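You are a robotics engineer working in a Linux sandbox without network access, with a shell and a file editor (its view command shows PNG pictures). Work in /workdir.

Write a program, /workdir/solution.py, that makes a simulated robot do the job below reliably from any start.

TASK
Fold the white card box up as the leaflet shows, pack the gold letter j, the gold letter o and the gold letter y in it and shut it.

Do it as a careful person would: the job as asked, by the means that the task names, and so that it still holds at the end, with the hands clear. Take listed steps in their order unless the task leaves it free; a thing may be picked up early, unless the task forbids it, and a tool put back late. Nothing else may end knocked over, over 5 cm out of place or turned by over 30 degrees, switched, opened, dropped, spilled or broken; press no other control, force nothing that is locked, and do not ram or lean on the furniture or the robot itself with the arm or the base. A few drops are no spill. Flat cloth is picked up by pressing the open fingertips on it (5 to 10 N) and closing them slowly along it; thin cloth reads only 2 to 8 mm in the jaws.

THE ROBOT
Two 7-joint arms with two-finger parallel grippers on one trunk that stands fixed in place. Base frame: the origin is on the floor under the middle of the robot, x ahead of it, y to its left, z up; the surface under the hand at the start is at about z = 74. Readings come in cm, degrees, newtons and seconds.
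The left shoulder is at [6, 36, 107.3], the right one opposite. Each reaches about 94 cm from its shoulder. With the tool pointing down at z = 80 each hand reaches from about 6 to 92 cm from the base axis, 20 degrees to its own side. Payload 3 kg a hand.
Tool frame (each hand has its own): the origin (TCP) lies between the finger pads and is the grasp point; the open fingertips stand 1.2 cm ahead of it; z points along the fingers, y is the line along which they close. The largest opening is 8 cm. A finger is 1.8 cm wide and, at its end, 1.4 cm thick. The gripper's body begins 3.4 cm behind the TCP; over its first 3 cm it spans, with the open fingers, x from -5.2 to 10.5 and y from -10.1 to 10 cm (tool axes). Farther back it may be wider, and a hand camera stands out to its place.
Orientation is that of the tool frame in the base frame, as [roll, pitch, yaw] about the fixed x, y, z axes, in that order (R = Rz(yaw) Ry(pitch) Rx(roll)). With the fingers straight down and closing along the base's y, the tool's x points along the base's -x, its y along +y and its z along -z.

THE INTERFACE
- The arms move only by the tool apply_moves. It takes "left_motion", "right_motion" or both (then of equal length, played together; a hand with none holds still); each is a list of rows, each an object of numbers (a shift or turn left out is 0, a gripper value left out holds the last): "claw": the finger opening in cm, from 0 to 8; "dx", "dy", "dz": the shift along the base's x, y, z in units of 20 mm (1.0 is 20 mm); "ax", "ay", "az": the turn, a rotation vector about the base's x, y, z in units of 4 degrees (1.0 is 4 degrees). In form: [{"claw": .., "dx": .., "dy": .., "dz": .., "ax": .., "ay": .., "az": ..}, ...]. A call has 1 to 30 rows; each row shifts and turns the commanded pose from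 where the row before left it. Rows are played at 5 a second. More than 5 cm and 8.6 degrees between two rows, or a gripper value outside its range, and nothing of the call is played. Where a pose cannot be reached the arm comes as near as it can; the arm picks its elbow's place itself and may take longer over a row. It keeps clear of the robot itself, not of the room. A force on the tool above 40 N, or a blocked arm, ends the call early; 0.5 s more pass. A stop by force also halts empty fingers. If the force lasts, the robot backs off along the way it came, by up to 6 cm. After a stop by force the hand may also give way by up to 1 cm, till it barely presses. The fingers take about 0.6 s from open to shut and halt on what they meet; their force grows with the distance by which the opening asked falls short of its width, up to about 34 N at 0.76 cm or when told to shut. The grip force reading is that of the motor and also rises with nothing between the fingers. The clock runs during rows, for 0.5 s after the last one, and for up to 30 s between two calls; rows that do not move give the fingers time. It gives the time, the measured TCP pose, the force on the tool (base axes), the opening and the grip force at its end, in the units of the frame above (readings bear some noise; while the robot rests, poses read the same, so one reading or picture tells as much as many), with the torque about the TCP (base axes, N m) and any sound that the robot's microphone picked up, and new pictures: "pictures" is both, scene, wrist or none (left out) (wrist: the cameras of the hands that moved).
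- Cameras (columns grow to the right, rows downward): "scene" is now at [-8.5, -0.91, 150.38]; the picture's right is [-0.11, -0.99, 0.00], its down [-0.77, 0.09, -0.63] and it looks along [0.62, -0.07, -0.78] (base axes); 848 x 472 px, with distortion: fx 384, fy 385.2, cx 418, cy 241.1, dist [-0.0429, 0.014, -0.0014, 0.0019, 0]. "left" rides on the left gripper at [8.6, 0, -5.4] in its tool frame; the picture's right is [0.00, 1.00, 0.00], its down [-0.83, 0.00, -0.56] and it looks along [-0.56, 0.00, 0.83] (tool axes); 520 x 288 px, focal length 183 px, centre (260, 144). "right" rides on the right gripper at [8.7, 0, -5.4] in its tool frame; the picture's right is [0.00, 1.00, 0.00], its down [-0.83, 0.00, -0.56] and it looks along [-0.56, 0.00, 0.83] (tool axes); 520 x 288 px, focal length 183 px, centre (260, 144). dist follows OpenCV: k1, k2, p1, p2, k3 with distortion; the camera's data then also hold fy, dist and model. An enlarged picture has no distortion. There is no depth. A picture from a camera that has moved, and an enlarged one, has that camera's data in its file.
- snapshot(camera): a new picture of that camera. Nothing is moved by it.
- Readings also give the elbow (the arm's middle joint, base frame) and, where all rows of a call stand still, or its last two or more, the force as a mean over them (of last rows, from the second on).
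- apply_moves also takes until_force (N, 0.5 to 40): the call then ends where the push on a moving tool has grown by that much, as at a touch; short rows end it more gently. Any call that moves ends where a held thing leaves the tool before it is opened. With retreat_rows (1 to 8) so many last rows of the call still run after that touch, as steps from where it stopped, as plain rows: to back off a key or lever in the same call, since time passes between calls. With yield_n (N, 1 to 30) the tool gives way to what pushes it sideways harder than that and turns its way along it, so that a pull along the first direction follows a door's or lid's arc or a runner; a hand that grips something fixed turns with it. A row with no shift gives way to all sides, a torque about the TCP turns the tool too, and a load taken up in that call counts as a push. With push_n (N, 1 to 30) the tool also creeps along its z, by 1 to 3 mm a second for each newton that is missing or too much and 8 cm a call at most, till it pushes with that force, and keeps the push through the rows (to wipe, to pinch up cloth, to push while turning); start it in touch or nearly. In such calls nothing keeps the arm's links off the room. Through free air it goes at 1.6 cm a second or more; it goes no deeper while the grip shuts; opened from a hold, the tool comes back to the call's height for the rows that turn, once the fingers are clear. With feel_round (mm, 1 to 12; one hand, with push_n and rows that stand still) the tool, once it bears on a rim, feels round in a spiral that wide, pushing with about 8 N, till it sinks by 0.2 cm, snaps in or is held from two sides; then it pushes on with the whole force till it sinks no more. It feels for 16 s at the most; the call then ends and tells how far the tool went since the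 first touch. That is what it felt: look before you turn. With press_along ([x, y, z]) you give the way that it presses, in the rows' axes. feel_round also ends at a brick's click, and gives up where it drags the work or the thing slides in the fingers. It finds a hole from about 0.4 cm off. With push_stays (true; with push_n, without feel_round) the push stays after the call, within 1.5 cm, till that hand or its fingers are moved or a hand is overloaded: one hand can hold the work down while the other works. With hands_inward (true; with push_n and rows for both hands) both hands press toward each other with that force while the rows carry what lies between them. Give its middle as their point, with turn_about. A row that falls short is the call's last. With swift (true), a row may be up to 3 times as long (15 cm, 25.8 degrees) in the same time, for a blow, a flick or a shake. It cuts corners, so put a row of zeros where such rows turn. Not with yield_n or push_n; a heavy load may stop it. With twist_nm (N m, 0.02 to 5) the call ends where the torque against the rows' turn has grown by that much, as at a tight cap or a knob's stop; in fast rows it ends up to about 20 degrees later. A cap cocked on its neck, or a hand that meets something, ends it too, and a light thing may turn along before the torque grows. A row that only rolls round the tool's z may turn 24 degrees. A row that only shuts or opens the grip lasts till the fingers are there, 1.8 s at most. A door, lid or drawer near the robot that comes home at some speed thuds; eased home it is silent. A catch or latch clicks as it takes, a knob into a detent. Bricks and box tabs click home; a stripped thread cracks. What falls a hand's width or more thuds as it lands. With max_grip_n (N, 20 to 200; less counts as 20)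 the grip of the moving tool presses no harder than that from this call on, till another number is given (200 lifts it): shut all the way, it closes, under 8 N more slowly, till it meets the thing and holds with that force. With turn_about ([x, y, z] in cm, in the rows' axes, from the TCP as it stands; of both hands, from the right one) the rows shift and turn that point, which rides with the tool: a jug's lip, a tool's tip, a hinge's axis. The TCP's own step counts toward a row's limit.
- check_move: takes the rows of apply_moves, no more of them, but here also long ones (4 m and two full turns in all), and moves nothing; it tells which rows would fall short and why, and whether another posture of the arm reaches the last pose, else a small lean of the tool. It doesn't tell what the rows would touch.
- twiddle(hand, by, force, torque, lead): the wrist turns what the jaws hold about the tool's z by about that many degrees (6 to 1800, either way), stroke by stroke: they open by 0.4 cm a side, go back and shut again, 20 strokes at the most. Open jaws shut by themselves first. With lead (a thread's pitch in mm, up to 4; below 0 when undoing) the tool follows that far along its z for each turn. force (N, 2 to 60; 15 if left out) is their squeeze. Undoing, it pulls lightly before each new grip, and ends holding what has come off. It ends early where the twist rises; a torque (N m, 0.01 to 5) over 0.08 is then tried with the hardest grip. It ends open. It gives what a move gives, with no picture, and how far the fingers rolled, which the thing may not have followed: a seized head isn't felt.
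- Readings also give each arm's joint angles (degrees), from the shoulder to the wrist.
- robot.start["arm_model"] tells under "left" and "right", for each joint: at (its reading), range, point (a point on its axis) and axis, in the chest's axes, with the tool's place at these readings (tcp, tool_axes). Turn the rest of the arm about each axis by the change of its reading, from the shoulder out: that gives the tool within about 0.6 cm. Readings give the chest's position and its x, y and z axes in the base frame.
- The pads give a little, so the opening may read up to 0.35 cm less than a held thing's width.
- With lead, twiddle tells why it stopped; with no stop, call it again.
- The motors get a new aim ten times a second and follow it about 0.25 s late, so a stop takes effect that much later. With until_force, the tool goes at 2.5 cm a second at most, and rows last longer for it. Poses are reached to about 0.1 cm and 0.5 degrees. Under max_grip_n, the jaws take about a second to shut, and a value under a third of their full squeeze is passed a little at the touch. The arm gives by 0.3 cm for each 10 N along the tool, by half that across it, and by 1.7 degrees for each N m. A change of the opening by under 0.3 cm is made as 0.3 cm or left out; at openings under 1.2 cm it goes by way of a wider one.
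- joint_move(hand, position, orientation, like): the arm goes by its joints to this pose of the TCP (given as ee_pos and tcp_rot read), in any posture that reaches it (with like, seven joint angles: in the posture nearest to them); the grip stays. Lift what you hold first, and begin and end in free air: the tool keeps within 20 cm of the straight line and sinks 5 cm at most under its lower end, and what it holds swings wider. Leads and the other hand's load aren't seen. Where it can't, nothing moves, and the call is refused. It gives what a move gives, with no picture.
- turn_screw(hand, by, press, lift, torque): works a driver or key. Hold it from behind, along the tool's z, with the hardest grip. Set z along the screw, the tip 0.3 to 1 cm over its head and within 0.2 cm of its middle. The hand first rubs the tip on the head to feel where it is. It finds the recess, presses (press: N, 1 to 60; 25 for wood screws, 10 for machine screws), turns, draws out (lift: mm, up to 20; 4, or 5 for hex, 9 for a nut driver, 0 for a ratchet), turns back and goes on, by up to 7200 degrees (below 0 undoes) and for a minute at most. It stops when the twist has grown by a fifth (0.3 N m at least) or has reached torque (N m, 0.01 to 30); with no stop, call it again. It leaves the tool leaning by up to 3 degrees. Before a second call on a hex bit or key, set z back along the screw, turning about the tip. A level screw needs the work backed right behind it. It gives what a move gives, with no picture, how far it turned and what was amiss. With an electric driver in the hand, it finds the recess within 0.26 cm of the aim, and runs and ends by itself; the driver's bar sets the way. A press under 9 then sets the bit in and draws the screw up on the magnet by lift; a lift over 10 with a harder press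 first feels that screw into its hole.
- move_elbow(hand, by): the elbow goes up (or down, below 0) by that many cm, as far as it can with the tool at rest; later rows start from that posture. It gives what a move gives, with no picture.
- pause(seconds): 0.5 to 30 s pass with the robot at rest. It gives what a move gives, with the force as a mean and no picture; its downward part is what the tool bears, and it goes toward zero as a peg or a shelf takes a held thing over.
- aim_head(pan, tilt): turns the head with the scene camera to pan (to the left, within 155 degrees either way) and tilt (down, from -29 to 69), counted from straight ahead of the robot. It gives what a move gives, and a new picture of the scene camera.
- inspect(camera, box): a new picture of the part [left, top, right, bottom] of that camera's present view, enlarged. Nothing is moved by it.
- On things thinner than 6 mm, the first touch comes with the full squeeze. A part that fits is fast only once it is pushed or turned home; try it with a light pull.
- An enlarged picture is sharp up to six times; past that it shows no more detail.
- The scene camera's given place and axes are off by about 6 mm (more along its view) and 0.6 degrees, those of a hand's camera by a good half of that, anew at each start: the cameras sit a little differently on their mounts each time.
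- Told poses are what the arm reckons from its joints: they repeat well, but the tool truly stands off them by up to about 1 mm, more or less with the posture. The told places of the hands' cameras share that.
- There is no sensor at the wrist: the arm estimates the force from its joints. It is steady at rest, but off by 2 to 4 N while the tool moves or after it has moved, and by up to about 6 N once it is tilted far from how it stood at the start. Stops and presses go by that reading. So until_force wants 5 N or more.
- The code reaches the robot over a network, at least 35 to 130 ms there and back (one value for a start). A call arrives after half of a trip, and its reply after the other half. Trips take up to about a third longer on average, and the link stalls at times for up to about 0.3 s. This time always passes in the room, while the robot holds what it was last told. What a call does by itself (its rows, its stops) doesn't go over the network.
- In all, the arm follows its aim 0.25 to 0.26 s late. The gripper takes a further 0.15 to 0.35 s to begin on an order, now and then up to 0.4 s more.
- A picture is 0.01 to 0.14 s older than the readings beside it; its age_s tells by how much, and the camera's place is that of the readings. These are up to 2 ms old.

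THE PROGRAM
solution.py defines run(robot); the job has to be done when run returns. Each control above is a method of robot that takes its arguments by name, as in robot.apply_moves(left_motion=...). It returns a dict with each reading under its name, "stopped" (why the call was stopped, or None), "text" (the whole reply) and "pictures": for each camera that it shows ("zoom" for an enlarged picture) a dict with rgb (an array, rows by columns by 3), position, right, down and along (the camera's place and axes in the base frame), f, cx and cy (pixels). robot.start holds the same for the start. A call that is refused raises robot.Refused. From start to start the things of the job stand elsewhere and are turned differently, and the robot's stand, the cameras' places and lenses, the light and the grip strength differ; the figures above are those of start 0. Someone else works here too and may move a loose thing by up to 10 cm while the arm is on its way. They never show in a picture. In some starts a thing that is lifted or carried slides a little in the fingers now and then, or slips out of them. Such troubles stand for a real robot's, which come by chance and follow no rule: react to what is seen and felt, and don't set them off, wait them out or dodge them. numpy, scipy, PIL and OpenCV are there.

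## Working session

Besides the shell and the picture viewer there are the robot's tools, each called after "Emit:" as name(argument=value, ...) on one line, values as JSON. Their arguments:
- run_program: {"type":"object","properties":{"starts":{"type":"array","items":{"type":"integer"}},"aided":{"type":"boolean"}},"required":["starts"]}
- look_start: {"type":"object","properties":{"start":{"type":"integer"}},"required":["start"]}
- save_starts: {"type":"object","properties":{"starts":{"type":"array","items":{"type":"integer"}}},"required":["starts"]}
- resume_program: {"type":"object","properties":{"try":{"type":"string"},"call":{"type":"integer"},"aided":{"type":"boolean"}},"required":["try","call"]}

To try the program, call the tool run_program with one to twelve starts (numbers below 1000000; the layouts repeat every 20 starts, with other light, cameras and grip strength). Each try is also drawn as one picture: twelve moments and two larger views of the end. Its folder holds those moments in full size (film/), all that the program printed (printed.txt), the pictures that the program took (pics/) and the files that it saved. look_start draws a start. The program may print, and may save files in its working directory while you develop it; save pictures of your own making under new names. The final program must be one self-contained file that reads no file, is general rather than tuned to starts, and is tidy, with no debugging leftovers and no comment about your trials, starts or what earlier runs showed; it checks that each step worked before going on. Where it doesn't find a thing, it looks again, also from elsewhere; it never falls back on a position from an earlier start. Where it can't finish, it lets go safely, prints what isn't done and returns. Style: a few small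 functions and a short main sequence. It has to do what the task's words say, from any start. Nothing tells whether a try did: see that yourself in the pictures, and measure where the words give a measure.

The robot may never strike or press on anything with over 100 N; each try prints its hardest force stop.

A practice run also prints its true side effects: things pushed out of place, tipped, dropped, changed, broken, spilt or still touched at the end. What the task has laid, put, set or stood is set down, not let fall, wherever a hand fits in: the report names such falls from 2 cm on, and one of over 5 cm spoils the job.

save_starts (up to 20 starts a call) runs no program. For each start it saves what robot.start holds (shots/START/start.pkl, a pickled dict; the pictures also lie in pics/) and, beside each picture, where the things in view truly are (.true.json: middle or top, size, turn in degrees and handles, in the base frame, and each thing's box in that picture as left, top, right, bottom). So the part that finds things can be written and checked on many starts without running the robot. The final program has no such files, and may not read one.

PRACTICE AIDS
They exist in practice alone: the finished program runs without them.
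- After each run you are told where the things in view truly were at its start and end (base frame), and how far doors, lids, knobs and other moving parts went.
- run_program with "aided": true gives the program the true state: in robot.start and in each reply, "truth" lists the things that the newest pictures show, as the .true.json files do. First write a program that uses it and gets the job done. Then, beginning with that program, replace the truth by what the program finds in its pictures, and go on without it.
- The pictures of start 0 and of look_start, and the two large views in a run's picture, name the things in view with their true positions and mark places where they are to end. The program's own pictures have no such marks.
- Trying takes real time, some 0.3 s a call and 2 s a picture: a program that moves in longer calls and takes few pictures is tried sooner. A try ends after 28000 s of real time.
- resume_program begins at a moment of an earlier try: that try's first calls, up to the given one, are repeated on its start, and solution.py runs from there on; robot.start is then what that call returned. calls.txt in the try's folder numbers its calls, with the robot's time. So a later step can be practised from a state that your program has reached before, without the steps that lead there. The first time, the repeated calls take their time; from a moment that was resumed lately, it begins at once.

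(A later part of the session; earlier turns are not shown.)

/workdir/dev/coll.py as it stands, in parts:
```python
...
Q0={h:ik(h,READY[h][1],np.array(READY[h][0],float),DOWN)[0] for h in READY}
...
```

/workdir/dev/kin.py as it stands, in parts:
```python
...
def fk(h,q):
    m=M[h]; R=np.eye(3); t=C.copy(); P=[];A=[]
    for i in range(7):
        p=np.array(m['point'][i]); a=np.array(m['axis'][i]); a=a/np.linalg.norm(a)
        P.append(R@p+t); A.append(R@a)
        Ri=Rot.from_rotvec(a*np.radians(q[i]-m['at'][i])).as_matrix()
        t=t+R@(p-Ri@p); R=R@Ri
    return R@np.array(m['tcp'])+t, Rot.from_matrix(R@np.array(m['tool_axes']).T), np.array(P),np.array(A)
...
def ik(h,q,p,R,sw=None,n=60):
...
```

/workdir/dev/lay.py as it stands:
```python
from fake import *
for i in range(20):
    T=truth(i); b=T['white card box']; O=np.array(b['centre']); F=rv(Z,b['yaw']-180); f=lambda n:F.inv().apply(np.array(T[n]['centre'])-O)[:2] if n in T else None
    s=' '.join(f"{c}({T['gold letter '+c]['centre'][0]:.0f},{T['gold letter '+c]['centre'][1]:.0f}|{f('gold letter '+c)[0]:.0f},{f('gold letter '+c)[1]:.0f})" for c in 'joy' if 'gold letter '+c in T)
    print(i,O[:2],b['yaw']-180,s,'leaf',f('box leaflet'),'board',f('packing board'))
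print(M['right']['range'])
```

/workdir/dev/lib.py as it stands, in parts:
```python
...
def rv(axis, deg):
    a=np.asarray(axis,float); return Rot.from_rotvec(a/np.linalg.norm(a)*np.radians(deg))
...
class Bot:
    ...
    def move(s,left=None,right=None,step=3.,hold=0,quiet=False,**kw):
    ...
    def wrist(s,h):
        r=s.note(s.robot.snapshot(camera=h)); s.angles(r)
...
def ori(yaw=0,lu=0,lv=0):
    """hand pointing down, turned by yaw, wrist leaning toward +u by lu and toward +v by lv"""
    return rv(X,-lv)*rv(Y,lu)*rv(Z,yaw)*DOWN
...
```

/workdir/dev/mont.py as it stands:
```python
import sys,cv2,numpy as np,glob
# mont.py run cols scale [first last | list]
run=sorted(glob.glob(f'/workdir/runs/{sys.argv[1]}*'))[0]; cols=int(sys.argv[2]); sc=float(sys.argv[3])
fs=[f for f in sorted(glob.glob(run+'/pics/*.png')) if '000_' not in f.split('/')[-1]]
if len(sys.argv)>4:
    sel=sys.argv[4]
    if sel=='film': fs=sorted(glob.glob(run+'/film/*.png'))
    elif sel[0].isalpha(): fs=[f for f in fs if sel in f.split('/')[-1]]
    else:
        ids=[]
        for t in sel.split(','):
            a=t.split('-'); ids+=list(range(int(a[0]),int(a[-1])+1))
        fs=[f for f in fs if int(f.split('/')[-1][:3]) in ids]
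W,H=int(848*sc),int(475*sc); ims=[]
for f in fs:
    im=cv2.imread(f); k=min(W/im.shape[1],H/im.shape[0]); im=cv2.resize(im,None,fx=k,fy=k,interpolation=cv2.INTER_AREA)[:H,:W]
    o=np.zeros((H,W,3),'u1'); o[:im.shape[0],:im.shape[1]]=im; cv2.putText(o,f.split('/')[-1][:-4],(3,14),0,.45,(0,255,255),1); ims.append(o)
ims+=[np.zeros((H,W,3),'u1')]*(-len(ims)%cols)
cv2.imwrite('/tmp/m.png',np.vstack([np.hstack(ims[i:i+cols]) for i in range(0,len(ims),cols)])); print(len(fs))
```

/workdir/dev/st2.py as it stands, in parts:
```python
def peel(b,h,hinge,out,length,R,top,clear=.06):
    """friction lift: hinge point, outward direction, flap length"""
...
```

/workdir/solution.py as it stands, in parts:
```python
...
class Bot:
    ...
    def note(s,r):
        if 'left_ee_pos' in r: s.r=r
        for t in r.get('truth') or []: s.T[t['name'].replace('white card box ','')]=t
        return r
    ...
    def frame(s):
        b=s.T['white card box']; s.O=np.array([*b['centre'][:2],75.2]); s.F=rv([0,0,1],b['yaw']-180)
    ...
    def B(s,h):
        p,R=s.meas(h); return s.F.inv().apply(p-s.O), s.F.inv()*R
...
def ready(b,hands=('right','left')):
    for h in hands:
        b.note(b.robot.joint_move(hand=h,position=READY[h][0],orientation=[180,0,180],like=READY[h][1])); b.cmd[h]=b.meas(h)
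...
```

Emit:
run_program(starts=[0], aided=true)

```text
start 0: the program ran to its end; ended at 230 s after 126 calls; force stops 0; side effects: letter box left side is still touched; picture: runs/045_start0/film.png
truly, at the start (base frame, cm): white card box middle [56.5, -11.9, 75.3], turned 177.0 degrees; gold letter j middle [72.7, 12.4, 76.0], turned -86.0 degrees; white card box inside top [56.5, -12.1, 75.5], turned 177.0 degrees; gold letter o middle [58.1, 14.6, 76.0], turned -97.0 degrees; gold letter y middle [49.2, 15.1, 76.0], turned -148.0 degrees; white card box right side middle [45.2, -11.4, 75.3], turned to -0.0 degrees (shut 90.0, open 0.0); white card box right back ear middle [44.7, -22.1, 75.3], turned to 0.0 degrees (shut 90.0, open 0.0); white card box back wall middle [56.0, -22.7, 75.3], turned to -0.0 degrees (shut 90.0, open 0.0); red t-shirt middle [76.0, 37.5, 77.6], its own corners (two of the hem, then the upper outer ends) [[75.6, 45.4, 74.5], [76.4, 38.2, 74.5], [66.2, 32.6, 74.5], [83.7, 43.0, 74.5]], the middle of its top edge [73.7, 29.1, 74.9], 20% lying open; shirt basket middle [75.1, 37.8, 78.0], turned -180.0 degrees; white card box right front ear middle [45.7, -0.6, 75.3], turned to -0.0 degrees (shut 90.0, open 0.0); white card box right lid wing middle [45.3, -32.9, 75.3], turned to 0.0 degrees (shut 90.0, open 0.0); white card box front wall middle [57.0, -1.1, 75.3], turned to -0.0 degrees (shut 90.0, open 0.0); white card box lid middle [55.5, -33.0, 75.3], turned to 0.0 degrees (shut 90.0, open 0.0); white card box left side middle [67.8, -12.5, 75.3], turned to -0.0 degrees (shut 90.0, open 0.0); packing board middle [67.2, -15.1, 74.6], turned -93.0 degrees
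truly, at the end (base frame, cm): white card box middle [51.8, -11.6, 75.3], turned 177.0 degrees; gold letter j middle [72.7, 12.4, 76.0], turned -86.0 degrees; white card box inside top [51.8, -11.8, 75.5], turned 177.0 degrees; gold letter o middle [58.1, 14.5, 76.0], turned -97.0 degrees; gold letter y middle [49.2, 15.1, 76.0], turned -148.0 degrees; white card box left side middle [60.5, -12.1, 78.0], turned to 89.8 degrees (shut 90.0, open 0.0); white card box inner wall middle [52.4, -2.4, 81.7], turned to 36.6 degrees (shut 90.0, open 0.0); white card box left back ear middle [57.2, -20.7, 78.0], turned to 69.9 degrees (shut 90.0, open 0.0); white card box right front ear middle [46.3, -3.1, 78.3], turned to 82.8 degrees (shut 90.0, open 0.0); white card box wall top middle [52.5, -0.2, 79.8], turned to 55.4 degrees (shut 90.0, open 0.0); white card box front wall middle [52.4, -1.8, 77.4], turned to 51.2 degrees (shut 90.0, open 0.0); packing board middle [67.2, -15.1, 74.6], turned -93.0 degrees; white card box right side middle [42.9, -11.1, 78.0], turned to 84.4 degrees (shut 90.0, open 0.0); white card box back wall middle [51.2, -22.4, 75.4], turned to 0.2 degrees (shut 90.0, open 0.0); white card box left front ear middle [58.0, -4.0, 78.0], turned to 87.1 degrees (shut 90.0, open 0.0); white card box right back ear middle [45.2, -19.9, 78.3], turned to 73.6 degrees (shut 90.0, open 0.0)
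truly, parts that move: white card box right side turns from 90 (shut) to 0 (open) degrees: -0 at the start, -2 to 143.8 on the way, 84.4 at the end; white card box right back ear turns from 90 (shut) to 0 (open) degrees: 0 at the start, -16.9 to 141 on the way, 73.6 at the end; white card box back wall turns from 90 (shut) to 0 (open) degrees: -0 at the start, -0.1 to 1.4 on the way, 0.2 at the end; white card box right front ear turns from 90 (shut) to 0 (open) degrees: -0 at the start, -16.7 to 141.8 on the way, 82.8 at the end; white card box right lid wing turns from 90 (shut) to 0 (open) degrees: 0 at the start, 0 to 0 on the way, 0 at the end; white card box front wall turns from 90 (shut) to 0 (open) degrees: -0 at the start, -0.2 to 90.5 on the way, 51.2 at the end; white card box lid turns from 90 (shut) to 0 (open) degrees: 0 at the start, -0.2 to 0 on the way, -0.1 at the end; white card box left side turns from 90 (shut) to 0 (open) degrees: -0 at the start, -0.1 to 147.2 on the way, 89.8 at the end
 0.1 -0.1 0.0 F 1 -2 -0 g0.28 
l 8.8 4.4 4.2 e 0.1 -0.0 -0.0 F -6 4 17 g0.26 
   SHORT right [-0.13 -0.02 -0.87]
r 4.6 -6.2 4.8 e -0.1 -0.0 -0.1 F -2 -0 0 g0.00 
    lbe=70 lfe=73 ls=90 rbe=74 rfe=74 @0.3,0.1,0
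r 8.8 -4.6 4.2 e 0.2 -0.1 -0.0 F 5 2 0 g0.26 
r 8.9 -4.6 4.2 e 0.1 -0.0 0.0 F -2 2 18 g0.26 
   SHORT left [-0.03  0.03 -0.84]
    lbe=70 lfe=73 ls=90 rbe=74 rfe=74 @0.2,0.1,0
[ 51.8 -11.7  75.2] [-0. -0. -3.]
board 0.06 edge -0.07
l 1.6 15.7 6.8 e 0.1 -0.0 0.2 F -1 3 1 g0.00 
    iw=19 lbe=70 lfe=73 ls=90 rbe=74 rfe=74 wt=64 @0.1,-0.1,0
l 0.0 13.5 4.3 e 0.0 0.0 0.0 F -2 2 1 g0.26 
l 0.0 8.4 9.6 e 0.0 0.0 -0.0 F -2 2 -5 g0.28 
    bw=1 fw=84 iw=-5 lbe=70 lfe=89 ls=91 rbe=74 rfe=88 rs=78 wt=11 @0.0,-0.1,0 tilt1
    fw=43 iw=3 lbe=70 lfe=87 ls=90 rbe=74 rfe=74 wt=32 @0.1,-0.1,0
l -4.2 17.4 6.8 e -0.0 -0.1 0.1 F -1 1 1 g4.76 
    fw=39 iw=3 lbe=70 lfe=86 ls=90 rbe=74 rfe=74 wt=34 @0.1,-0.1,0
l -4.2 12.8 6.5 e 0.0 -0.0 0.1 F -1 2 3 g4.77 
    fw=64 iw=5 lbe=70 lfe=88 ls=90 rbe=74 rfe=82 rs=76 wt=48 @0.1,-0.1,0
l -4.2 9.9 6.5 e -0.0 -0.0 0.1 F -1 2 0 g4.75 
    fw=85 iw=5 lbe=70 lfe=89 ls=90 rbe=74 rfe=92 rs=76 wt=46 @0.1,-0.1,0
l -4.2 8.3 6.5 e 0.0 -0.0 0.2 F -1 1 3 g4.79 
    fw=90 iw=6 lbe=70 lfe=90 ls=90 rbe=74 rfe=101 rs=78 wt=51 @0.0,-0.1,0
l -4.1 7.4 6.4 e 0.1 0.0 0.1 F -2 2 2 g4.75 
    fw=90 iw=8 lbe=70 lfe=90 ls=90 rbe=74 rfe=102 rs=81 wt=58 @0.0,-0.1,0
l -4.1 7.0 5.6 e 0.1 -0.1 0.2 F -2 1 6 g4.49 
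    fw=90 iw=14 lbe=70 lfe=90 ls=90 rbe=74 rfe=101 rs=87 wt=76 @0.0,-0.1,0
l -4.2 6.8 5.0 e 0.0 -0.1 0.2 F -0 -1 2 g4.21 
    fw=90 iw=12 lbe=70 lfe=90 ls=90 rbe=74 rfe=90 rs=90 wt=95 @0.0,-0.1,0
l -4.2 6.7 4.6 e -0.0 -0.1 0.3 F -2 -1 5 g3.83 
    fw=90 iw=24 lbe=70 lfe=90 ls=90 rbe=74 rfe=90 rs=90 wt=98 @0.0,-0.1,0
l -4.2 6.8 3.9 e -0.0 -0.1 0.2 F -2 -1 2 g3.25 
    fw=90 iw=42 lbe=70 lfe=90 ls=90 rbe=74 rfe=90 rs=90 wt=98 @0.1,0.0,0
   SHORT left [ 0.   -0.16  0.27]
l -4.2 7.1 3.5 e 0.0 -0.2 0.3 F -3 -2 4 g2.42 
    fw=90 iw=57 lbe=70 lfe=90 ls=90 rbe=74 rfe=90 rs=90 wt=98 @0.1,0.0,0
l -4.2 7.5 3.4 e -0.0 -0.2 0.2 F -1 -5 7 g2.07 
    fw=89 iw=65 lbe=70 lfe=90 ls=90 rbe=74 rfe=90 rs=90 wt=95 @0.1,0.1,-1
l -4.2 7.7 3.4 e 0.0 -0.3 0.2 F -1 -9 6 g1.88 
    fw=89 iw=75 lbe=70 lfe=90 ls=90 rbe=74 rfe=90 rs=90 wt=88 @0.1,0.2,-1
   SHORT left [ 0.08  0.19 -0.23]
l -4.1 7.7 9.0 e 0.1 0.2 -0.2 F -0 -0 -1 g2.97 
    fw=51 iw=37 lbe=70 lfe=87 ls=90 rbe=74 rfe=83 rs=85 wt=55 @-0.0,0.1,0
    fw=51 iw=37 lbe=70 lfe=87 ls=90 rbe=74 rfe=83 rs=84 wt=55 @-0.0,0.1,0
```

```bash
cd /workdir
tail -32 runs/045_start0/calls.txt | tr '\n' ';'; grep -n -B3 -A3 "rs=14\|ls=14" runs/045_start0/printed.txt | head -30
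```

```text
95 198.1 s apply_moves;96 204.2 s apply_moves;97 204.3 s snapshot;98 207.7 s apply_moves;99 207.7 s snapshot;100 211.5 s apply_moves;101 211.6 s snapshot;102 213.6 s apply_moves;103 213.7 s snapshot;104 215.2 s apply_moves;105 215.3 s snapshot;106 216.7 s apply_moves;107 216.7 s snapshot;108 217.9 s apply_moves;109 218.0 s snapshot;110 219.4 s apply_moves;111 219.4 s snapshot;112 220.8 s apply_moves;113 220.9 s snapshot;114 222.3 s apply_moves;115 222.3 s snapshot;116 223.5 s apply_moves;117 223.6 s snapshot;118 224.8 s apply_moves;119 224.9 s snapshot;120 226.8 s apply_moves;121 226.9 s snapshot;122 228.1 s apply_moves;123 228.1 s snapshot;124 229.5 s apply_moves;125 229.6 s snapshot;126 229.6 s inspect;8-   SHORT left [-0.07  0.09 -1.15]
9-r -6.1 1.8 4.0 e -0.2 -0.0 0.2 F -10 -3 11 g0.00 
10-[-7.34 -1.29  7.4 ]
11:    ls=26 rbe=-17 rfe=-17 rs=144 @0.5,-0.0,1
12-    ls=26 rbe=-4 rfe=-4 rs=84 @0.4,-0.0,1
13-r 6.4 1.8 4.2 e 0.5 -0.0 0.6 F 6 -1 16 g0.00 
14-[ 3.65 -0.81 10.6 ]
15:    lbe=-26 lfe=-26 ls=147 rbe=-4 rfe=-4 rs=84 @0.1,-0.2,0
16-    lbe=-10 lfe=-10 ls=86 rfe=-4 rs=84 @0.1,-0.2,0
17-    lbe=-10 lfe=-10 ls=86 rfe=-4 rs=84 @0.1,-0.2,0
18-r -8.6 -4.6 4.2 e 0.1 -0.1 -0.0 F -4 -0 3 g0.26 
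```

```bash
cd /workdir; cat dev/st1.py dev/st2.py - <<'E' | dev/mk.sh
def run(robot):
    b=Bot(robot); b.O=np.array([51.8,-11.7,75.2]); b.F=rv(Z,-3); h='left'; u=-4.2
    def S(v,z,lean,gap,claw=None):
        R=ori(0,0,lean); return np.array([u,v,z])-R.apply([0,gap/2,1.2]),R,gap if claw is None else claw
    for way in([S(8.45,1.3,0,3.2)],[S(8.4,1.3,0,2.2)],[S(8.35,1.3,0,1.8,0)],[S(8.35,1.5,4,1.6,0)],[S(8.35,1.7,8,1.4,0)],[S(8.35,1.7,12,1.2,0)],[S(8.35,1.7,0,1.0,0)]):
        b.move(left=way,step=.5,hold=4); b.wrist(h)
    b.move(left=[S(9,2,0,3),S(9,2.01,0,3),S(9,8,0,3)]); b.wrist(h)
E
```

```text
(no output)
```

Emit:
resume_program(try="045_start0", call=117, aided=true)

```text
start 0: the program ran to its end; ended at 238 s after 16 calls; force stops 0; side effects: letter box left side is still touched; picture: runs/046_start0/film.png
truly, at the start (base frame, cm): white card box middle [56.5, -11.9, 75.3], turned 177.0 degrees; gold letter j middle [72.7, 12.4, 76.0], turned -86.0 degrees; white card box inside top [56.5, -12.1, 75.5], turned 177.0 degrees; gold letter o middle [58.1, 14.6, 76.0], turned -97.0 degrees; gold letter y middle [49.2, 15.1, 76.0], turned -148.0 degrees; white card box right side middle [45.2, -11.4, 75.3], turned to -0.0 degrees (shut 90.0, open 0.0); white card box right back ear middle [44.7, -22.1, 75.3], turned to 0.0 degrees (shut 90.0, open 0.0); white card box back wall middle [56.0, -22.7, 75.3], turned to -0.0 degrees (shut 90.0, open 0.0); red t-shirt middle [76.0, 37.5, 77.6], its own corners (two of the hem, then the upper outer ends) [[75.6, 45.4, 74.5], [76.4, 38.2, 74.5], [66.2, 32.6, 74.5], [83.7, 43.0, 74.5]], the middle of its top edge [73.7, 29.1, 74.9], 20% lying open; shirt basket middle [75.1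, 37.8, 78.0], turned -180.0 degrees; white card box right front ear middle [45.7, -0.6, 75.3], turned to -0.0 degrees (shut 90.0, open 0.0); white card box right lid wing middle [45.3, -32.9, 75.3], turned to 0.0 degrees (shut 90.0, open 0.0); white card box front wall middle [57.0, -1.1, 75.3], turned to -0.0 degrees (shut 90.0, open 0.0); white card box lid middle [55.5, -33.0, 75.3], turned to 0.0 degrees (shut 90.0, open 0.0); white card box left side middle [67.8, -12.5, 75.3], turned to -0.0 degrees (shut 90.0, open 0.0); packing board middle [67.2, -15.1, 74.6], turned -93.0 degrees
truly, at the end (base frame, cm): white card box middle [51.9, -11.7, 75.5], turned 177.0 degrees; gold letter j middle [72.7, 12.4, 76.0], turned -86.0 degrees; white card box inside top [51.9, -11.9, 75.6], turned 177.0 degrees; gold letter o middle [58.1, 14.5, 76.0], turned -97.0 degrees; gold letter y middle [49.2, 15.1, 76.0], turned -148.0 degrees; white card box left side middle [60.5, -12.2, 78.0], turned to 90.9 degrees (shut 90.0, open 0.0); white card box left back ear middle [57.3, -20.9, 78.0], turned to 69.9 degrees (shut 90.0, open 0.0); white card box wall top middle [52.4, -3.9, 80.8], turned to 80.6 degrees (shut 90.0, open 0.0); white card box right front ear middle [46.6, -3.6, 78.2], turned to 89.6 degrees (shut 90.0, open 0.0); white card box inner wall middle [52.3, -4.3, 78.3], turned to 98.5 degrees (shut 90.0, open 0.0); white card box front wall middle [52.4, -3.6, 78.1], turned to 89.5 degrees (shut 90.0, open 0.0); packing board middle [67.2, -15.1, 74.6], turned -93.0 degrees; white card box right side middle [43.2, -11.2, 78.2], turned to 88.8 degrees (shut 90.0, open 0.0); white card box back wall middle [51.3, -22.5, 75.5], turned to 0.3 degrees (shut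 90.0, open 0.0); white card box left front ear middle [58.0, -4.2, 78.0], turned to 89.6 degrees (shut 90.0, open 0.0); white card box right back ear middle [45.6, -20.0, 78.2], turned to 73.6 degrees (shut 90.0, open 0.0)
truly, parts that move: white card box right side turns from 90 (shut) to 0 (open) degrees: -0 at the start, -2 to 143.8 on the way, 88.8 at the end; white card box right back ear turns from 90 (shut) to 0 (open) degrees: 0 at the start, -16.9 to 141 on the way, 73.6 at the end; white card box back wall turns from 90 (shut) to 0 (open) degrees: -0 at the start, -0.1 to 1.4 on the way, 0.3 at the end; white card box right front ear turns from 90 (shut) to 0 (open) degrees: -0 at the start, -16.7 to 141.8 on the way, 89.6 at the end; white card box right lid wing turns from 90 (shut) to 0 (open) degrees: 0 at the start, 0 to 0 on the way, 0 at the end; white card box front wall turns from 90 (shut) to 0 (open) degrees: -0 at the start, -0.2 to 90.5 on the way, 89.5 at the end; white card box lid turns from 90 (shut) to 0 (open) degrees: 0 at the start, -0.2 to 0 on the way, -0.1 at the end; white card box left side turns from 90 (shut) to 0 (open) degrees: -0 at the start, -0.1 to 147.2 on the way, 90.9 at the end
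l -4.2 6.9 2.5 e -0.0 0.1 -0.0 F -2 -3 1 g3.25 
    fw=90 iw=56 lbe=70 lfe=90 ls=90 rbe=74 rfe=90 rs=90 wt=98 @0.1,0.0,0
l -4.2 7.3 2.4 e 0.0 -0.0 -0.1 F -0 -5 -2 g2.48 
    fw=89 iw=64 lbe=70 lfe=90 ls=90 rbe=74 rfe=90 rs=90 wt=96 @0.1,0.1,-1
l -4.2 7.7 2.5 e 0.0 0.3 0.0 F -7 4 6 g0.90 
    fw=90 iw=108 lbe=70 lfe=90 ls=90 rbe=74 rfe=90 rs=88 wt=72 @0.2,-0.1,0
l -4.2 7.8 2.6 e 0.0 0.1 -0.2 F 0 0 -2 g0.93 
    fw=90 iw=109 lbe=70 lfe=90 ls=90 rbe=74 rfe=90 rs=88 wt=71 @0.1,-0.1,0
l -4.2 7.9 2.7 e 0.0 0.0 -0.3 F 2 -2 -3 g1.03 2deg 
    fw=90 iw=110 lbe=70 lfe=90 ls=90 rbe=74 rfe=90 rs=88 wt=70 @0.1,0.0,0 tilt1
l -4.2 8.0 2.8 e 0.0 -0.0 -0.2 F 0 -4 -1 g1.17 2deg 
    fw=90 iw=111 lbe=70 lfe=90 ls=91 rbe=74 rfe=90 rs=88 wt=69 @0.1,0.0,-1 tilt1
l -4.2 7.9 2.7 e 0.0 0.1 -0.2 F -4 -0 -1 g0.91 
   STOP  ['heard: click, click']
    fw=90 iw=99 lbe=70 lfe=90 ls=91 rbe=74 rfe=90 rs=89 wt=81 @0.1,0.0,0 tilt1
l -4.1 7.7 9.0 e 0.1 0.2 -0.2 F -2 0 -0 g3.01 
    fw=90 iw=98 lbe=70 lfe=90 ls=91 rbe=74 rfe=90 rs=89 wt=81 @0.1,0.0,0 tilt1
```

```bash
cd /workdir
ls runs/002*/pics runs/003*/pics runs/001*/pics 2>/dev/null | grep png | head -40; ls /tmp/*.png; tail -3 runs/046_start0/calls.txt
```

```text
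000_left.png
000_right.png
000_scene.png
001_scene.png
002_zoom.png
003_zoom.png
004_zoom.png
005_zoom.png
006_zoom.png
007_zoom.png
008_zoom.png
009_zoom.png
010_zoom.png
000_left.png
000_right.png
000_scene.png
003_zoom.png
004_zoom.png
007_zoom.png
008_zoom.png
010_zoom.png
011_zoom.png
/tmp/m.png
/tmp/m0.png
/tmp/m1.png
/tmp/ortho.png
131 236.6 s snapshot
132 238.0 s apply_moves
133 238.1 s snapshot
```

```bash
cd /workdir; python3 dev/mont.py 002 3 0.62 2-10
```

```text
9
```

View /tmp/m.png

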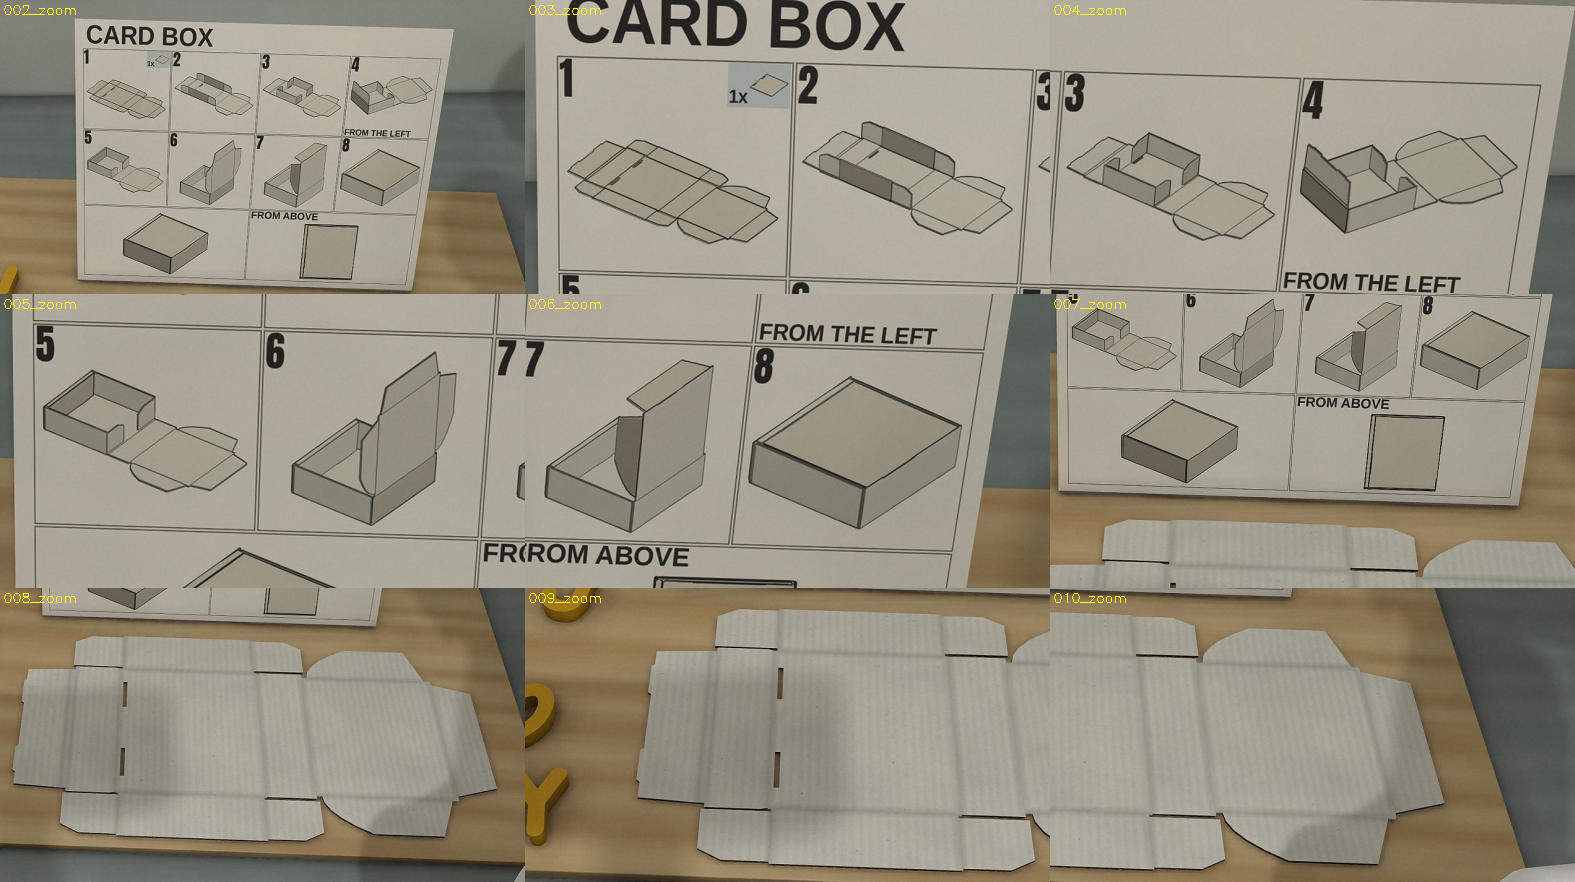

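```bash
cd /workdir
cat dev/fake.py; cat dev/coll.py; cat dev/kin.py
```

```text
import sys,io,contextlib,json,importlib.util,traceback
sys.path.insert(0,'/workdir/dev')
from coll import *
def truth(i):
    T={}
    for c in ('scene','left','right'):
        for t in json.load(open(f'/workdir/shots/{i}/pics/000_{c}.true.json'))['things']: T[t['name']]=t
    return T
class Fake:
    class Refused(Exception): pass
    def __init__(s,i):
        s.S=pickle.load(open(f'/workdir/shots/{i}/start.pkl','rb')); s.T=truth(i); s.n=0; s.log=[]
        s.q={h:np.array(s.S[h+'_joint angles']) for h in READY}; s.g={h:8 for h in READY}
        s.pose={h:(np.array(s.S[h+'_ee_pos']),Rot.from_euler('xyz',s.S[h+'_tcp_rot'],degrees=True)) for h in READY}
        b=s.T['white card box']; F=rv(Z,b['yaw']-180); c=np.array([*b['centre'][:2],75.2])+F.apply([26.4,-2.6,0]); yaw=b['yaw']-180
        if 'box leaflet' in s.T: c=np.array([*s.T['box leaflet']['centre'][:2],75.2]); yaw=s.T['box leaflet']['yaw']+90
        s.leaf=(c,rv(Z,yaw)); s.start=dict(s.reply(),pictures=dict(s.S['pictures'],zoom=None))
    def reply(s,stopped=None):
        r=dict(stopped=stopped,text='',clock=s.n,truth=list(s.T.values()),pictures=dict(s.S['pictures'],zoom=None))
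        for h in READY:
            r.update({h+'_ee_pos':s.pose[h][0].tolist(),h+'_tcp_rot':s.pose[h][1].as_euler('xyz',degrees=True).tolist(),h+'_contact_force':[0,0,0],h+'_finger_gap':s.g[h],h+'_joint angles':s.q[h].tolist(),h+'_elbow':[0,0,0]})
        return r
    def joint_move(s,hand,position,orientation,like=None):
        s.pose[hand]=(np.array(position,float),Rot.from_euler('xyz',orientation,degrees=True)); s.q[hand]=ik(hand,like if like is not None else s.q[hand],*s.pose[hand])[0]; return s.reply()
    def apply_moves(s,left_motion=None,right_motion=None,until_force=None,**k):
        s.n+=1; rows={h:m for h,m in(('left',left_motion),('right',right_motion)) if m}; N=len(next(iter(rows.values())))
        if until_force: N=max(1,int(N*.48))
        fr=[f for f in traceback.extract_stack() if 'solution' in f.filename and f.name not in('move','run','both','go')]; tag=f'{fr[0].name}:{fr[0].lineno}' if fr else 'run'
        acc=0
        for i in range(N):
            for h,m in rows.items():
                r=m[i]; d=np.array([r.get(k,0) for k in('dx','dy','dz')])*2; a=np.array([r.get(k,0) for k in('ax','ay','az')])*4
                s.pose[h]=(s.pose[h][0]+d,Rot.from_rotvec(a,degrees=True)*s.pose[h][1]); s.g[h]=r.get('claw',s.g[h]); acc+=np.linalg.norm(d)+np.linalg.norm(a)*.3
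            if acc<4 and i<N-1: continue
            acc=0
            for h in rows:
                s.q[h],e=ik(h,s.q[h],*s.pose[h],n=12); q=s.q[h]; rg=np.array(M[h]['range']); lim=np.minimum(q-rg[:,0],rg[:,1]-q); P=fk(h,q)[2]
                s.log.append(('reach',71.9-np.linalg.norm(P[4]-P[0])-(e*30 if e>.01 else 0),tag+h[0])); s.log.append(('joint',lim.min(),tag+h[0]+str(lim.argmin()+1)))
                S_,na=spheres(h,q,gap=s.g[h]); S_[:,:3]+=0; L=s.leaf[1].inv().apply(S_[:,:3]-s.leaf[0]); L[:,0]+=26.4
                t=np.clip(((L[:,0]-17)*.485+L[:,2]*.874),0,30.3); near=np.c_[17+.485*t,np.clip(L[:,1],-21,21),.874*t]
                s.log.append(('leaf',(np.linalg.norm(L-near,axis=1)*np.where((L[:,0]>near[:,0]+.01)&(L[:,2]<26)&(abs(L[:,1])<21),-1,1)-S_[:,3]).min(),tag+h[0]))
            c,w=clear(s.q['left'],s.q['right'],gl=s.g['left'],gr=s.g['right'],who=True); s.log.append(('arms',c,tag+w))
        return s.reply('as much as was asked' if until_force else None)
    def __getattr__(s,k): return lambda *a,**kw:s.reply()
if __name__=='__main__':
    sp=importlib.util.spec_from_file_location('solution','/workdir/solution.py'); m=importlib.util.module_from_spec(sp); sp.loader.exec_module(m)
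    for i in map(int,sys.argv[1:] or (10,3,16,13,12,15,4,0)):
        f=Fake(i)
        with contextlib.redirect_stdout(io.StringIO()): m.run(f)
        out=[]
        for k,th in(('arms',2),('leaf',1.2),('reach',1),('joint',5)):
            L={}
            for kk,v,t in f.log:
                if kk==k: L[t]=min(v,L.get(t,99))
            L=sorted((v,t) for t,v in L.items()); out.append(k+' '+' '.join(f'{v:.1f}@{t}' for j,(v,t) in enumerate(L[:4]) if j==0 or v<th))
        print(i,' | '.join(out))
from kin import *
def line(a,b,r,n=None):
    n=n or max(2,int(np.linalg.norm(b-a)/2.5)+1); return np.c_[np.linspace(a,b,n),np.full(n,r)]
def boxpts(lo,hi,r=.8):
    ax=[np.linspace(l+r,h-r,max(2,int((h-l)/2)+1)) for l,h in zip(lo,hi)]
    g=np.stack(np.meshgrid(*ax),-1).reshape(-1,3); return np.c_[g,np.full(len(g),r)]
HAND=np.vstack([boxpts((-2,-10.2,-6),(2,10.2,-3.4)),boxpts((-3,-10.2,-10),(3,10.2,-6)),boxpts((-5.2,-3,-9.7),(-2,3,-5.5)),boxpts((8,-1.35,-8.3),(10.8,1.35,-5)),boxpts((3,-1,-11),(9,1,-8))])
PAR=dict(s=1,rf=5.5,rb=3.5,ob=7.5,rw=5,r6=5,r7=4.5,margin=2)
def spheres(h,q,par=PAR,gap=8):
    p,R,P,A=fk(h,q); w=P[4]; d=A[4]*np.sign(A[4]@(w-P[3])); y=A[5]*par['s']; z=R.apply(Z); f=p-z*20.7
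    arm=np.vstack([line(P[0],P[2],6.5),line(P[2],P[3],6.5),line(P[3]-A[3]*6,P[3]+A[3]*6,6),line(P[3],w-d*28,6),line(w-d*28,w-d*20,par['rf']),line(w-d*20+y*3,w-d*8+y*par['ob'],par['rb']),line(w-d*8+y*par['ob'],w+y*par['ob'],par['rb']+1),
      line(w+y*4,w-y*1,par['rw']),line(w,f,par['r6']),line(f-z*2,f+z*8,par['r7'])])
    H=np.vstack([HAND]+[boxpts((-.9,s*(gap/2+.7)-.8,-3),(.9,s*(gap/2+.7)+.8,1.2)) for s in(-1,1)])
    return np.vstack([arm,np.c_[p+R.apply(H[:,:3]),H[:,3]]]),len(arm)
def clear(ql,qr,par=PAR,gl=8,gr=8,who=False):
    a,na=spheres('left',ql,par,gl); b,nb=spheres('right',qr,par,gr)
    D=np.linalg.norm(a[:,None,:3]-b[None,:,:3],axis=2)-a[:,3,None]-b[None,:,3]
    if who:
        i,j=np.unravel_index(D.argmin(),D.shape); return D.min(),('a' if i<na else 'h')+('a' if j<nb else 'h')
    return D.min()
Q0={h:ik(h,READY[h][1],np.array(READY[h][0],float),DOWN)[0] for h in READY}
if __name__=='__main__':
    data={(56.5,-12,0):[19.2,19.2,15.8,19.7,17.1,11],(68,-19.8,6):[23.2,23,20.6,26.5,23.1,None],(62.8,-24.3,4):[22.2,22.1,18.7,22.7,19.9,16.8],(43,-17.3,0):[17.1,17.1,14.4,16.9,14.3,9.8],(47,-5.7,-6):[14.2,14.1,12.3,15.5,13,8.8]}
    cases=[]
    for (x,y,a),D in data.items():
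        O=np.array([x,y,75.2]);F=rv(Z,a)
        for (yl,ll,yr,lr),d in zip(((0,0,90,0),(0,0,180,0),(0,0,180,12),(0,-12,0,-8),(0,-20,0,-8),(0,-20,0,10)),D):
            if d is None: continue
            ur=4 if yr else 15
            ql=ik('left',Q0['left'],O+F.apply([ur-d,0,1.3]),F*ori(yl,ll))[0]
            qr=ik('right',Q0['right'],O+F.apply([10,-15,10]),F*ori(yr/2))[0]; qr=ik('right',qr,O+F.apply([ur,0,1.3]),F*ori(yr,lr))[0]
            cases.append((ql,qr))
    for s in(1,-1):
        print(s,*['%.1f%s'%clear(*c,dict(PAR,s=s),who=True) for c in cases])
import numpy as np,pickle,sys
sys.path.insert(0,'/workdir/dev')
from lib import *
S=pickle.load(open('/workdir/shots/0/start.pkl','rb')); M=S['arm_model']; C=np.array([0,0,107.32])
def fk(h,q):
    m=M[h]; R=np.eye(3); t=C.copy(); P=[];A=[]
    for i in range(7):
        p=np.array(m['point'][i]); a=np.array(m['axis'][i]); a=a/np.linalg.norm(a)
        P.append(R@p+t); A.append(R@a)
        Ri=Rot.from_rotvec(a*np.radians(q[i]-m['at'][i])).as_matrix()
        t=t+R@(p-Ri@p); R=R@Ri
    return R@np.array(m['tcp'])+t, Rot.from_matrix(R@np.array(m['tool_axes']).T), np.array(P),np.array(A)
def swivel(h,P):
    s,e,w=P[0],P[3],P[4]; n=(w-s)/np.linalg.norm(w-s); up=Z-n*(Z@n); up/=np.linalg.norm(up); side=np.cross(up,n)*(1 if h=='left' else -1)
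    return np.degrees(np.arctan2((e-s)@side,(e-s)@up))
def ik(h,q,p,R,sw=None,n=60):
    q=np.array(q,float)
    for _ in range(n):
        p0,R0,P,A=fk(h,q)
        e=np.r_[(p-p0)/30,(R*R0.inv()).as_rotvec()]; Jm=np.vstack([np.cross(A,p0-P).T/30,A.T])
        if sw is not None:
            s0=swivel(h,P); g=[(swivel(h,fk(h,q+.1*np.eye(7)[i])[2])-s0)/.1 for i in range(7)]
            e=np.r_[e,np.radians(sw-s0)*.5]; Jm=np.vstack([Jm,np.array(g)*.5])
        if np.linalg.norm(e)<1e-4: break
        e*=min(1,.1/np.linalg.norm(e))
        q+=np.degrees(Jm.T@np.linalg.solve(Jm@Jm.T+1e-4*np.eye(len(e)),e))
    return q,np.linalg.norm(e)
if __name__=='__main__':
    for h,q,p in(('left',[-7,67,65,111,-71,60,89],[50,16,98]),('right',[-29,77,67,89,-81,64,60],[50,-30,98])):
        f=fk(h,q); print(h,f[0],f[2][3],swivel(h,f[2]))
        for sw in (None,40,50,60):
            q2,e=ik(h,q,np.array(p,float),DOWN,sw); f=fk(h,q2); print('  ',np.round(q2),round(e,4),f[2][3],round(swivel(h,f[2])))
```

```bash
cd /workdir; cat > dev/st3.py <<'E'
def hold_wall(b,h,s,v,R):
    P=lambda z,g:(np.array([s*8.65,v,z]),R,g)
    b.move(**{h:[P(10,3),P(4.2,3)]},quiet=True)
    b.move(**{h:P(4.2,0)},hold=4,step=.3)
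    b.move(**{h:b.B(h)},push_n=18,push_stays=True,press_along=[0,0,-1],hold=5,quiet=True)
def cs(a): return np.cos(np.radians(a)),np.sin(np.radians(a))
def raise_lid(b,u=4,top=95,dbg=True):
    h='right'
    peel(b,h,[-4,-28.74,0],-Y,4.41,ori(15,0,4),84)
    def G(H,phi,g,r=2.9):
        c,s=cs(phi); return np.array(H)+r*np.array([0,-c,s]),ori(0,0,phi-90),g
    H=np.array([u,-28.74,.15])
    b.move(right=[G(H+[0,-3,5],75,4),G(H+[0,-3,.2],75,4),G(H+[0,-.5,.2],78,4),G(H,85,1.5),G(H,90,0)],step=1,hold=3)
    b.move(right=G(H,115,0),step=.5,hold=20); b.wrist(h)
    def C(a,phi,g=0):
        c,s=cs(a); return G(np.array([u,-8.15,.15])+(20.59-.4*min(1,a/50))*np.array([0,-c,s]),phi,g)
    for A in(np.linspace(5,50,10),np.linspace(55,top,9)):
        b.move(right=[C(a,115-a*.1) for a in A],step=2,hold=6); b.wrist(h)
    b.move(right=[C(a,105) for a in np.linspace(top,62,6)],step=2)
    w=C(62,105,5); b.move(right=[w,(w[0]+Z*.01,*w[1:]),(w[0]-w[1].apply(Z)*5,*w[1:])],step=2,quiet=True); b.wrist(h)
def lid_frame(bw,lid):
    c,s=cs(bw); O=np.array([0,-8.15-5.32*c,.15+5.32*s]); c,s=cs(bw+lid)
    return O,np.array([0,-c,s]),np.array([0,s,c])
def wing(b,side,bw,lid,psi=45,dbg=True):
    h='right'; O,S,N=lid_frame(bw,lid); out=side*X; cp,sp=cs(psi)
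    def hand(theta):
        c,s=cs(theta); w=c*out+s*N; z=-(cp*S+sp*w); x=sp*S-cp*w
        return Rot.from_matrix(np.c_[x,np.cross(z,x),z]),w
    def T(theta,g,back=0):
        R,w=hand(theta); return O+out*8.2+S*12.3+w*2.8-R.apply(Z)*back,R,g
    b.move(right=[T(45,7,12),T(0,7,7)],quiet=True); b.move(right=T(0,7),step=1.5,quiet=True)
    b.move(right=T(0,0),hold=4); b.wrist(h)
    for A in((10,20,30,40,50),(60,70,80,90,102)):
        b.move(right=[T(t,0) for t in A],step=1,hold=4); b.wrist(h)
    b.move(right=[T(90,0),T(75,0),T(75,2),T(75,2,.01),T(70,4,5)],step=1.5,quiet=True); b.wrist(h)
    R=hand(0)[0]
    def Q(a,n,back=-.4,up=0):
        """fingertips a inside the hinge; front pad n before the lid"""
        return O+out*(8.2-a)+S*(11.3+up)+N*(n+back)/2-R.apply(Z)*1.2,R,n-back
    b.move(right=[Q(-5,3.2,-2,5),Q(-5,3.2,-2)],step=2,quiet=True)
    for way in([Q(-1.5,3.2,-1.5)],[Q(0,3.2)],[Q(2.3,3.2)],[Q(2.3,2)],[Q(2.3,1.1,-.15)]):
        b.move(right=way,step=.7,hold=2); b.wrist(h)
    b.note(b.robot.pause(seconds=5)); b.wrist(h)
    b.move(right=[Q(2.3,6,-2),Q(2.29,6,-2),Q(2.28,6,-2),Q(-4,6,-2,4)],step=2,quiet=True); b.wrist(h)
    b.move(right=T(45,7,12),quiet=True)
E
cat dev/st1.py dev/st2.py dev/st3.py - <<'E' | dev/mk.sh
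def run(robot):
    b=Bot(robot); b.frame(); ready(b); d=np.clip(b.O[0]-50,0,5); b.O=b.O+b.F.apply([-d,0,0])
    b.move(right=([0,-25,15],ori(15)))
    hold_wall(b,'left',-1,-3,ori(-90,0,25))
    raise_lid(b)
    for s in(1,-1): wing(b,s,47,10)
E
python3 dev/fake.py 0 10 3 16 12 15 4 2>&1 | tail -8; grep -n "^def raise_lid\|^def wing" solution.py
```

```text
0 arms 5.3@raise_lid:233ah | leaf 2.5@wing:255r | reach 2.7@wing:246r | joint -57.4@wing:260r2 -49.8@wing:249r2 -47.7@wing:250r2 -39.5@wing:255r2
10 arms 0.8@wing:255hh | leaf 8.0@wing:249r | reach -3.0@wing:246r -3.0@wing:257r -2.5@wing:259r 0.2@wing:249r | joint -181.5@wing:255r3 -180.2@wing:259r3 -179.1@wing:257r3 -176.2@wing:255r1
3 arms 0.3@wing:257ha 0.3@wing:260ha 1.0@wing:250ha 1.3@wing:249ha | leaf 7.2@wing:249r | reach -1.4@wing:257r -0.4@wing:255r -0.2@wing:246r 0.0@wing:247r | joint -121.6@wing:255r4 -74.8@wing:249r4 -66.7@wing:250r4 -59.5@wing:260r4
16 arms 5.3@raise_lid:233ah | leaf 8.0@wing:249r | reach -2.9@wing:257r -2.9@wing:260r -2.3@wing:246r -0.0@wing:255r | joint -142.6@wing:255r4 -87.4@wing:260r4 -77.3@wing:259r4 -62.2@wing:249r4
12 arms 2.3@raise_lid:233ah | leaf -1.4@wing:255r 0.9@wing:246r 1.1@wing:247r | reach 8.4@wing:246r | joint -287.7@wing:260r5 -274.7@wing:259r5 -215.4@wing:257r5 -138.6@wing:255r5
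15 arms 5.3@raise_lid:233ah | leaf -1.2@wing:255r 1.1@wing:246r | reach 8.9@wing:246r | joint -65.6@wing:249r2 -64.1@wing:250r2 -54.1@wing:260r2 -50.4@wing:255r2
4 arms 5.3@raise_lid:233ah | leaf 2.6@wing:255r | reach 1.2@wing:246r | joint -8.6@wing:246r4 -5.8@wing:260r4 -5.3@wing:255r4 -2.5@wing:259r4
222:def raise_lid(b,u=4,top=95,dbg=True):
239:def wing(b,side,bw,lid,psi=45,dbg=True):
```

```bash
cd /workdir; python3 dev/lay.py 2>/dev/null | cut -c1-150 | head -22; cat > /tmp/w.py <<'E'
import sys; sys.path.insert(0,'/workdir/dev')
from coll import *
print(np.round(M['right']['range']).tolist()); print(np.round(M['left']['range']).tolist())
def cs(a): return np.cos(np.radians(a)),np.sin(np.radians(a))
def pose(side,theta,gam,psi,flip=1):
    c,s=cs(gam); S=np.array([0,-c,s]); N=np.array([0,s,c]); out=side*X; cp,sp=cs(psi)
    c,s=cs(theta); w=c*out+s*N; z=-(cp*S+sp*w); x=flip*(sp*S-cp*w)
    return np.array([0,-8.15,.15])+out*8.2+S*17.6+w*2.8,Rot.from_matrix(np.c_[x,np.cross(z,x),z])
def path(h,O,F,poses,q=None):
    q=Q0[h] if q is None else q; p0,R0=fk(h,q)[:2]; worst=(99,0); rg=np.array(M[h]['range']); re=99
    for p,R in poses:
        p=O+F.apply(p); R=F*R; sl=Slerp([0,1],Rot.concatenate([R0,R]))
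        for t in np.linspace(0,1,6)[1:]:
            q,e=ik(h,q,p0+(p-p0)*t,sl(t),n=15); lim=np.minimum(q-rg[:,0],rg[:,1]-q); worst=min(worst,(lim.min(),lim.argmin()+1)); P=fk(h,q)[2]; re=min(re,71.9-np.linalg.norm(P[4]-P[0])-e*30)
        p0,R0=p,R
    return '%4.0f j%d r%3.0f'%(*worst,re)
if __name__=='__main__':
  for x,y,a in((43,-17.3,0),(47,-5.7,-6),(52,-12,-3),(52.3,-2,-1),(57.8,-24.6,4),(63,-20.3,6),(62.6,-10,0)):
    out=[]
    for turn in(0,-25,-45):
        O=np.array([x,y,75.2]);F=rv(Z,a+turn)
        for side in(1,-1):
            out.append(path('right',O,F,[([0,-15,25],ori(90)),*[pose(side,t,57,42) for t in(100,50,0)]]))
    print((x,y),' | '.join(out))
E
python3 /tmp/w.py
```

```text
0 [ 56.5 -11.9] -3.0 j(73,12|15,25) o(58,15|0,27) y(49,15|-9,27) leaf None board [10.85 -2.64]
1 [ 53.7 -10.5] -356.0 j(69,22|17,31) o(58,19|6,29) y(48,21|-3,32) leaf [29.63 -1.97] board [14.09 -0.68]
2 [ 56.1 -15.8] -355.0 j(67,11|13,26) o(53,12|-1,28) y(40,12|-14,29) leaf [26.47 -2.62] board [10.71 -2.64]
3 [ 62.8 -24.3] -356.0 j(74,3|14,27) o(82,9|22,32) y(52,8|-8,33) leaf None board None
4 [57.3 -2. ] -1.0 j(69,28|11,31) o(56,27|-1,29) y(66,20|8,23) leaf [26.45 -2.44] board [10.75 -2.51]
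5 [ 53.5 -14.7] 0.0 j(72,14|18,28) o(54,12|0,26) y(44,11|-10,26) leaf [26.4 -2.9] board [10.7 -2.8]
6 [ 44.9 -10.7] -4.0 j(62,17|15,29) o(46,19|-1,30) y(37,17|-10,27) leaf [26.54 -2.45] board [10.81 -2.65]
7 [53.1 -7.3] -360.0 j(71,23|18,30) o(61,16|8,24) y(40,18|-14,25) leaf None board [10.8 -2.7]
8 [60.2 -9.3] -358.0 j(78,20|19,29) o(60,17|0,27) y(70,16|11,25) leaf [26.42 -2.72] board [10.71 -2.68]
9 [ 51.1 -10.6] -5.0 j(62,24|7,36) o(49,24|-5,35) y(37,22|-17,32) leaf [25.26  9.64] board [9.79 7.38]
10 [ 68.  -19.8] -354.0 j(83,12|18,31) o(68,4|2,24) y(52,0|-14,21) leaf None board [10.78 -2.64]
11 [54.5 -9.1] -356.0 j(65,21|13,30) o(52,19|-1,28) y(40,16|-13,26) leaf None board None
12 [ 43.1 -17.3] -360.0 j(62,10|19,27) o(53,9|10,26) y(32,12|-11,30) leaf [26.5 -2.7] board [10.8 -2.7]
13 [ 61.3 -21.1] -3.0 j(78,3|15,25) o(62,2|-1,23) y(50,2|-13,23) leaf None board None
14 [52.7 -5. ] 0.0 j(64,19|11,24) o(48,22|-4,27) y(71,24|19,29) leaf [26.5 -2.8] board [10.8 -2.8]
15 [47.  -5.7] -6.0 j(61,19|11,26) o(50,18|0,23) y(38,22|-12,27) leaf [26.5  -2.44] board [10.83 -2.58]
16 [ 67.6 -10. ] 0.0 j(80,16|12,26) o(71,14|3,24) y(55,11|-13,21) leaf None board [10.8 -2.7]
17 [ 58.6 -14.7] -359.0 j(77,10|18,24) o(64,10|6,25) y(54,10|-4,24) leaf None board [10.75 -2.69]
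18 [ 48.3 -16.4] -357.0 j(67,16|21,31) o(59,8|12,24) y(36,4|-11,21) leaf [27.72  1.55] board [12.1   1.67]
19 [ 56.1 -10. ] -357.0 j(68,19|14,28) o(57,19|2,29) y(48,18|-6,28) leaf [26.51 -2.39] board [10.88 -2.57]
[[-164.0, 164.0], [-99.0, 99.0], [-164.0, 164.0], [6.0, 174.0], [-164.0, 164.0], [-33.0, 179.0], [-209.0, 119.0]]
[[-164.0, 164.0], [-99.0, 99.0], [-164.0, 164.0], [6.0, 174.0], [-164.0, 164.0], [-33.0, 179.0], [-209.0, 119.0]]
[[-164.0, 164.0], [-99.0, 99.0], [-164.0, 164.0], [6.0, 174.0], [-164.0, 164.0], [-33.0, 179.0], [-209.0, 119.0]]
(43, -17.3)   24 j4 r 15 |  -16 j4 r 33 |   14 j4 r 27 |  -52 j3 r 34 |    8 j4 r 35 |  -16 j4 r 35
(47, -5.7)   28 j2 r 15 |   -7 j4 r 32 |   24 j4 r 28 |   -6 j4 r 33 |   15 j4 r 34 |   14 j4 r 34
(52, -12)   25 j2 r  8 |    1 j4 r 29 |   26 j2 r 21 |  -10 j4 r 33 |   24 j4 r 31 |    3 j4 r 33
(52.3, -2)   23 j2 r  7 |    7 j4 r 26 |   26 j2 r 20 |    2 j4 r 31 |   27 j2 r 29 |   18 j4 r 33
(57.8, -24.6)  -67 j4 r -2 |   16 j4 r 23 |   23 j2 r  9 |    1 j4 r 29 |   24 j2 r 19 |   -8 j4 r 32
(63, -20.3)   15 j4 r -3 |   19 j2 r 18 |   20 j2 r  4 |   11 j4 r 24 |   23 j2 r 15 |    3 j4 r 28
(62.6, -10)    8 j4 r -3 |   22 j4 r 19 |   22 j2 r 10 |    9 j4 r 24 |   24 j2 r 20 |   14 j4 r 28
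```

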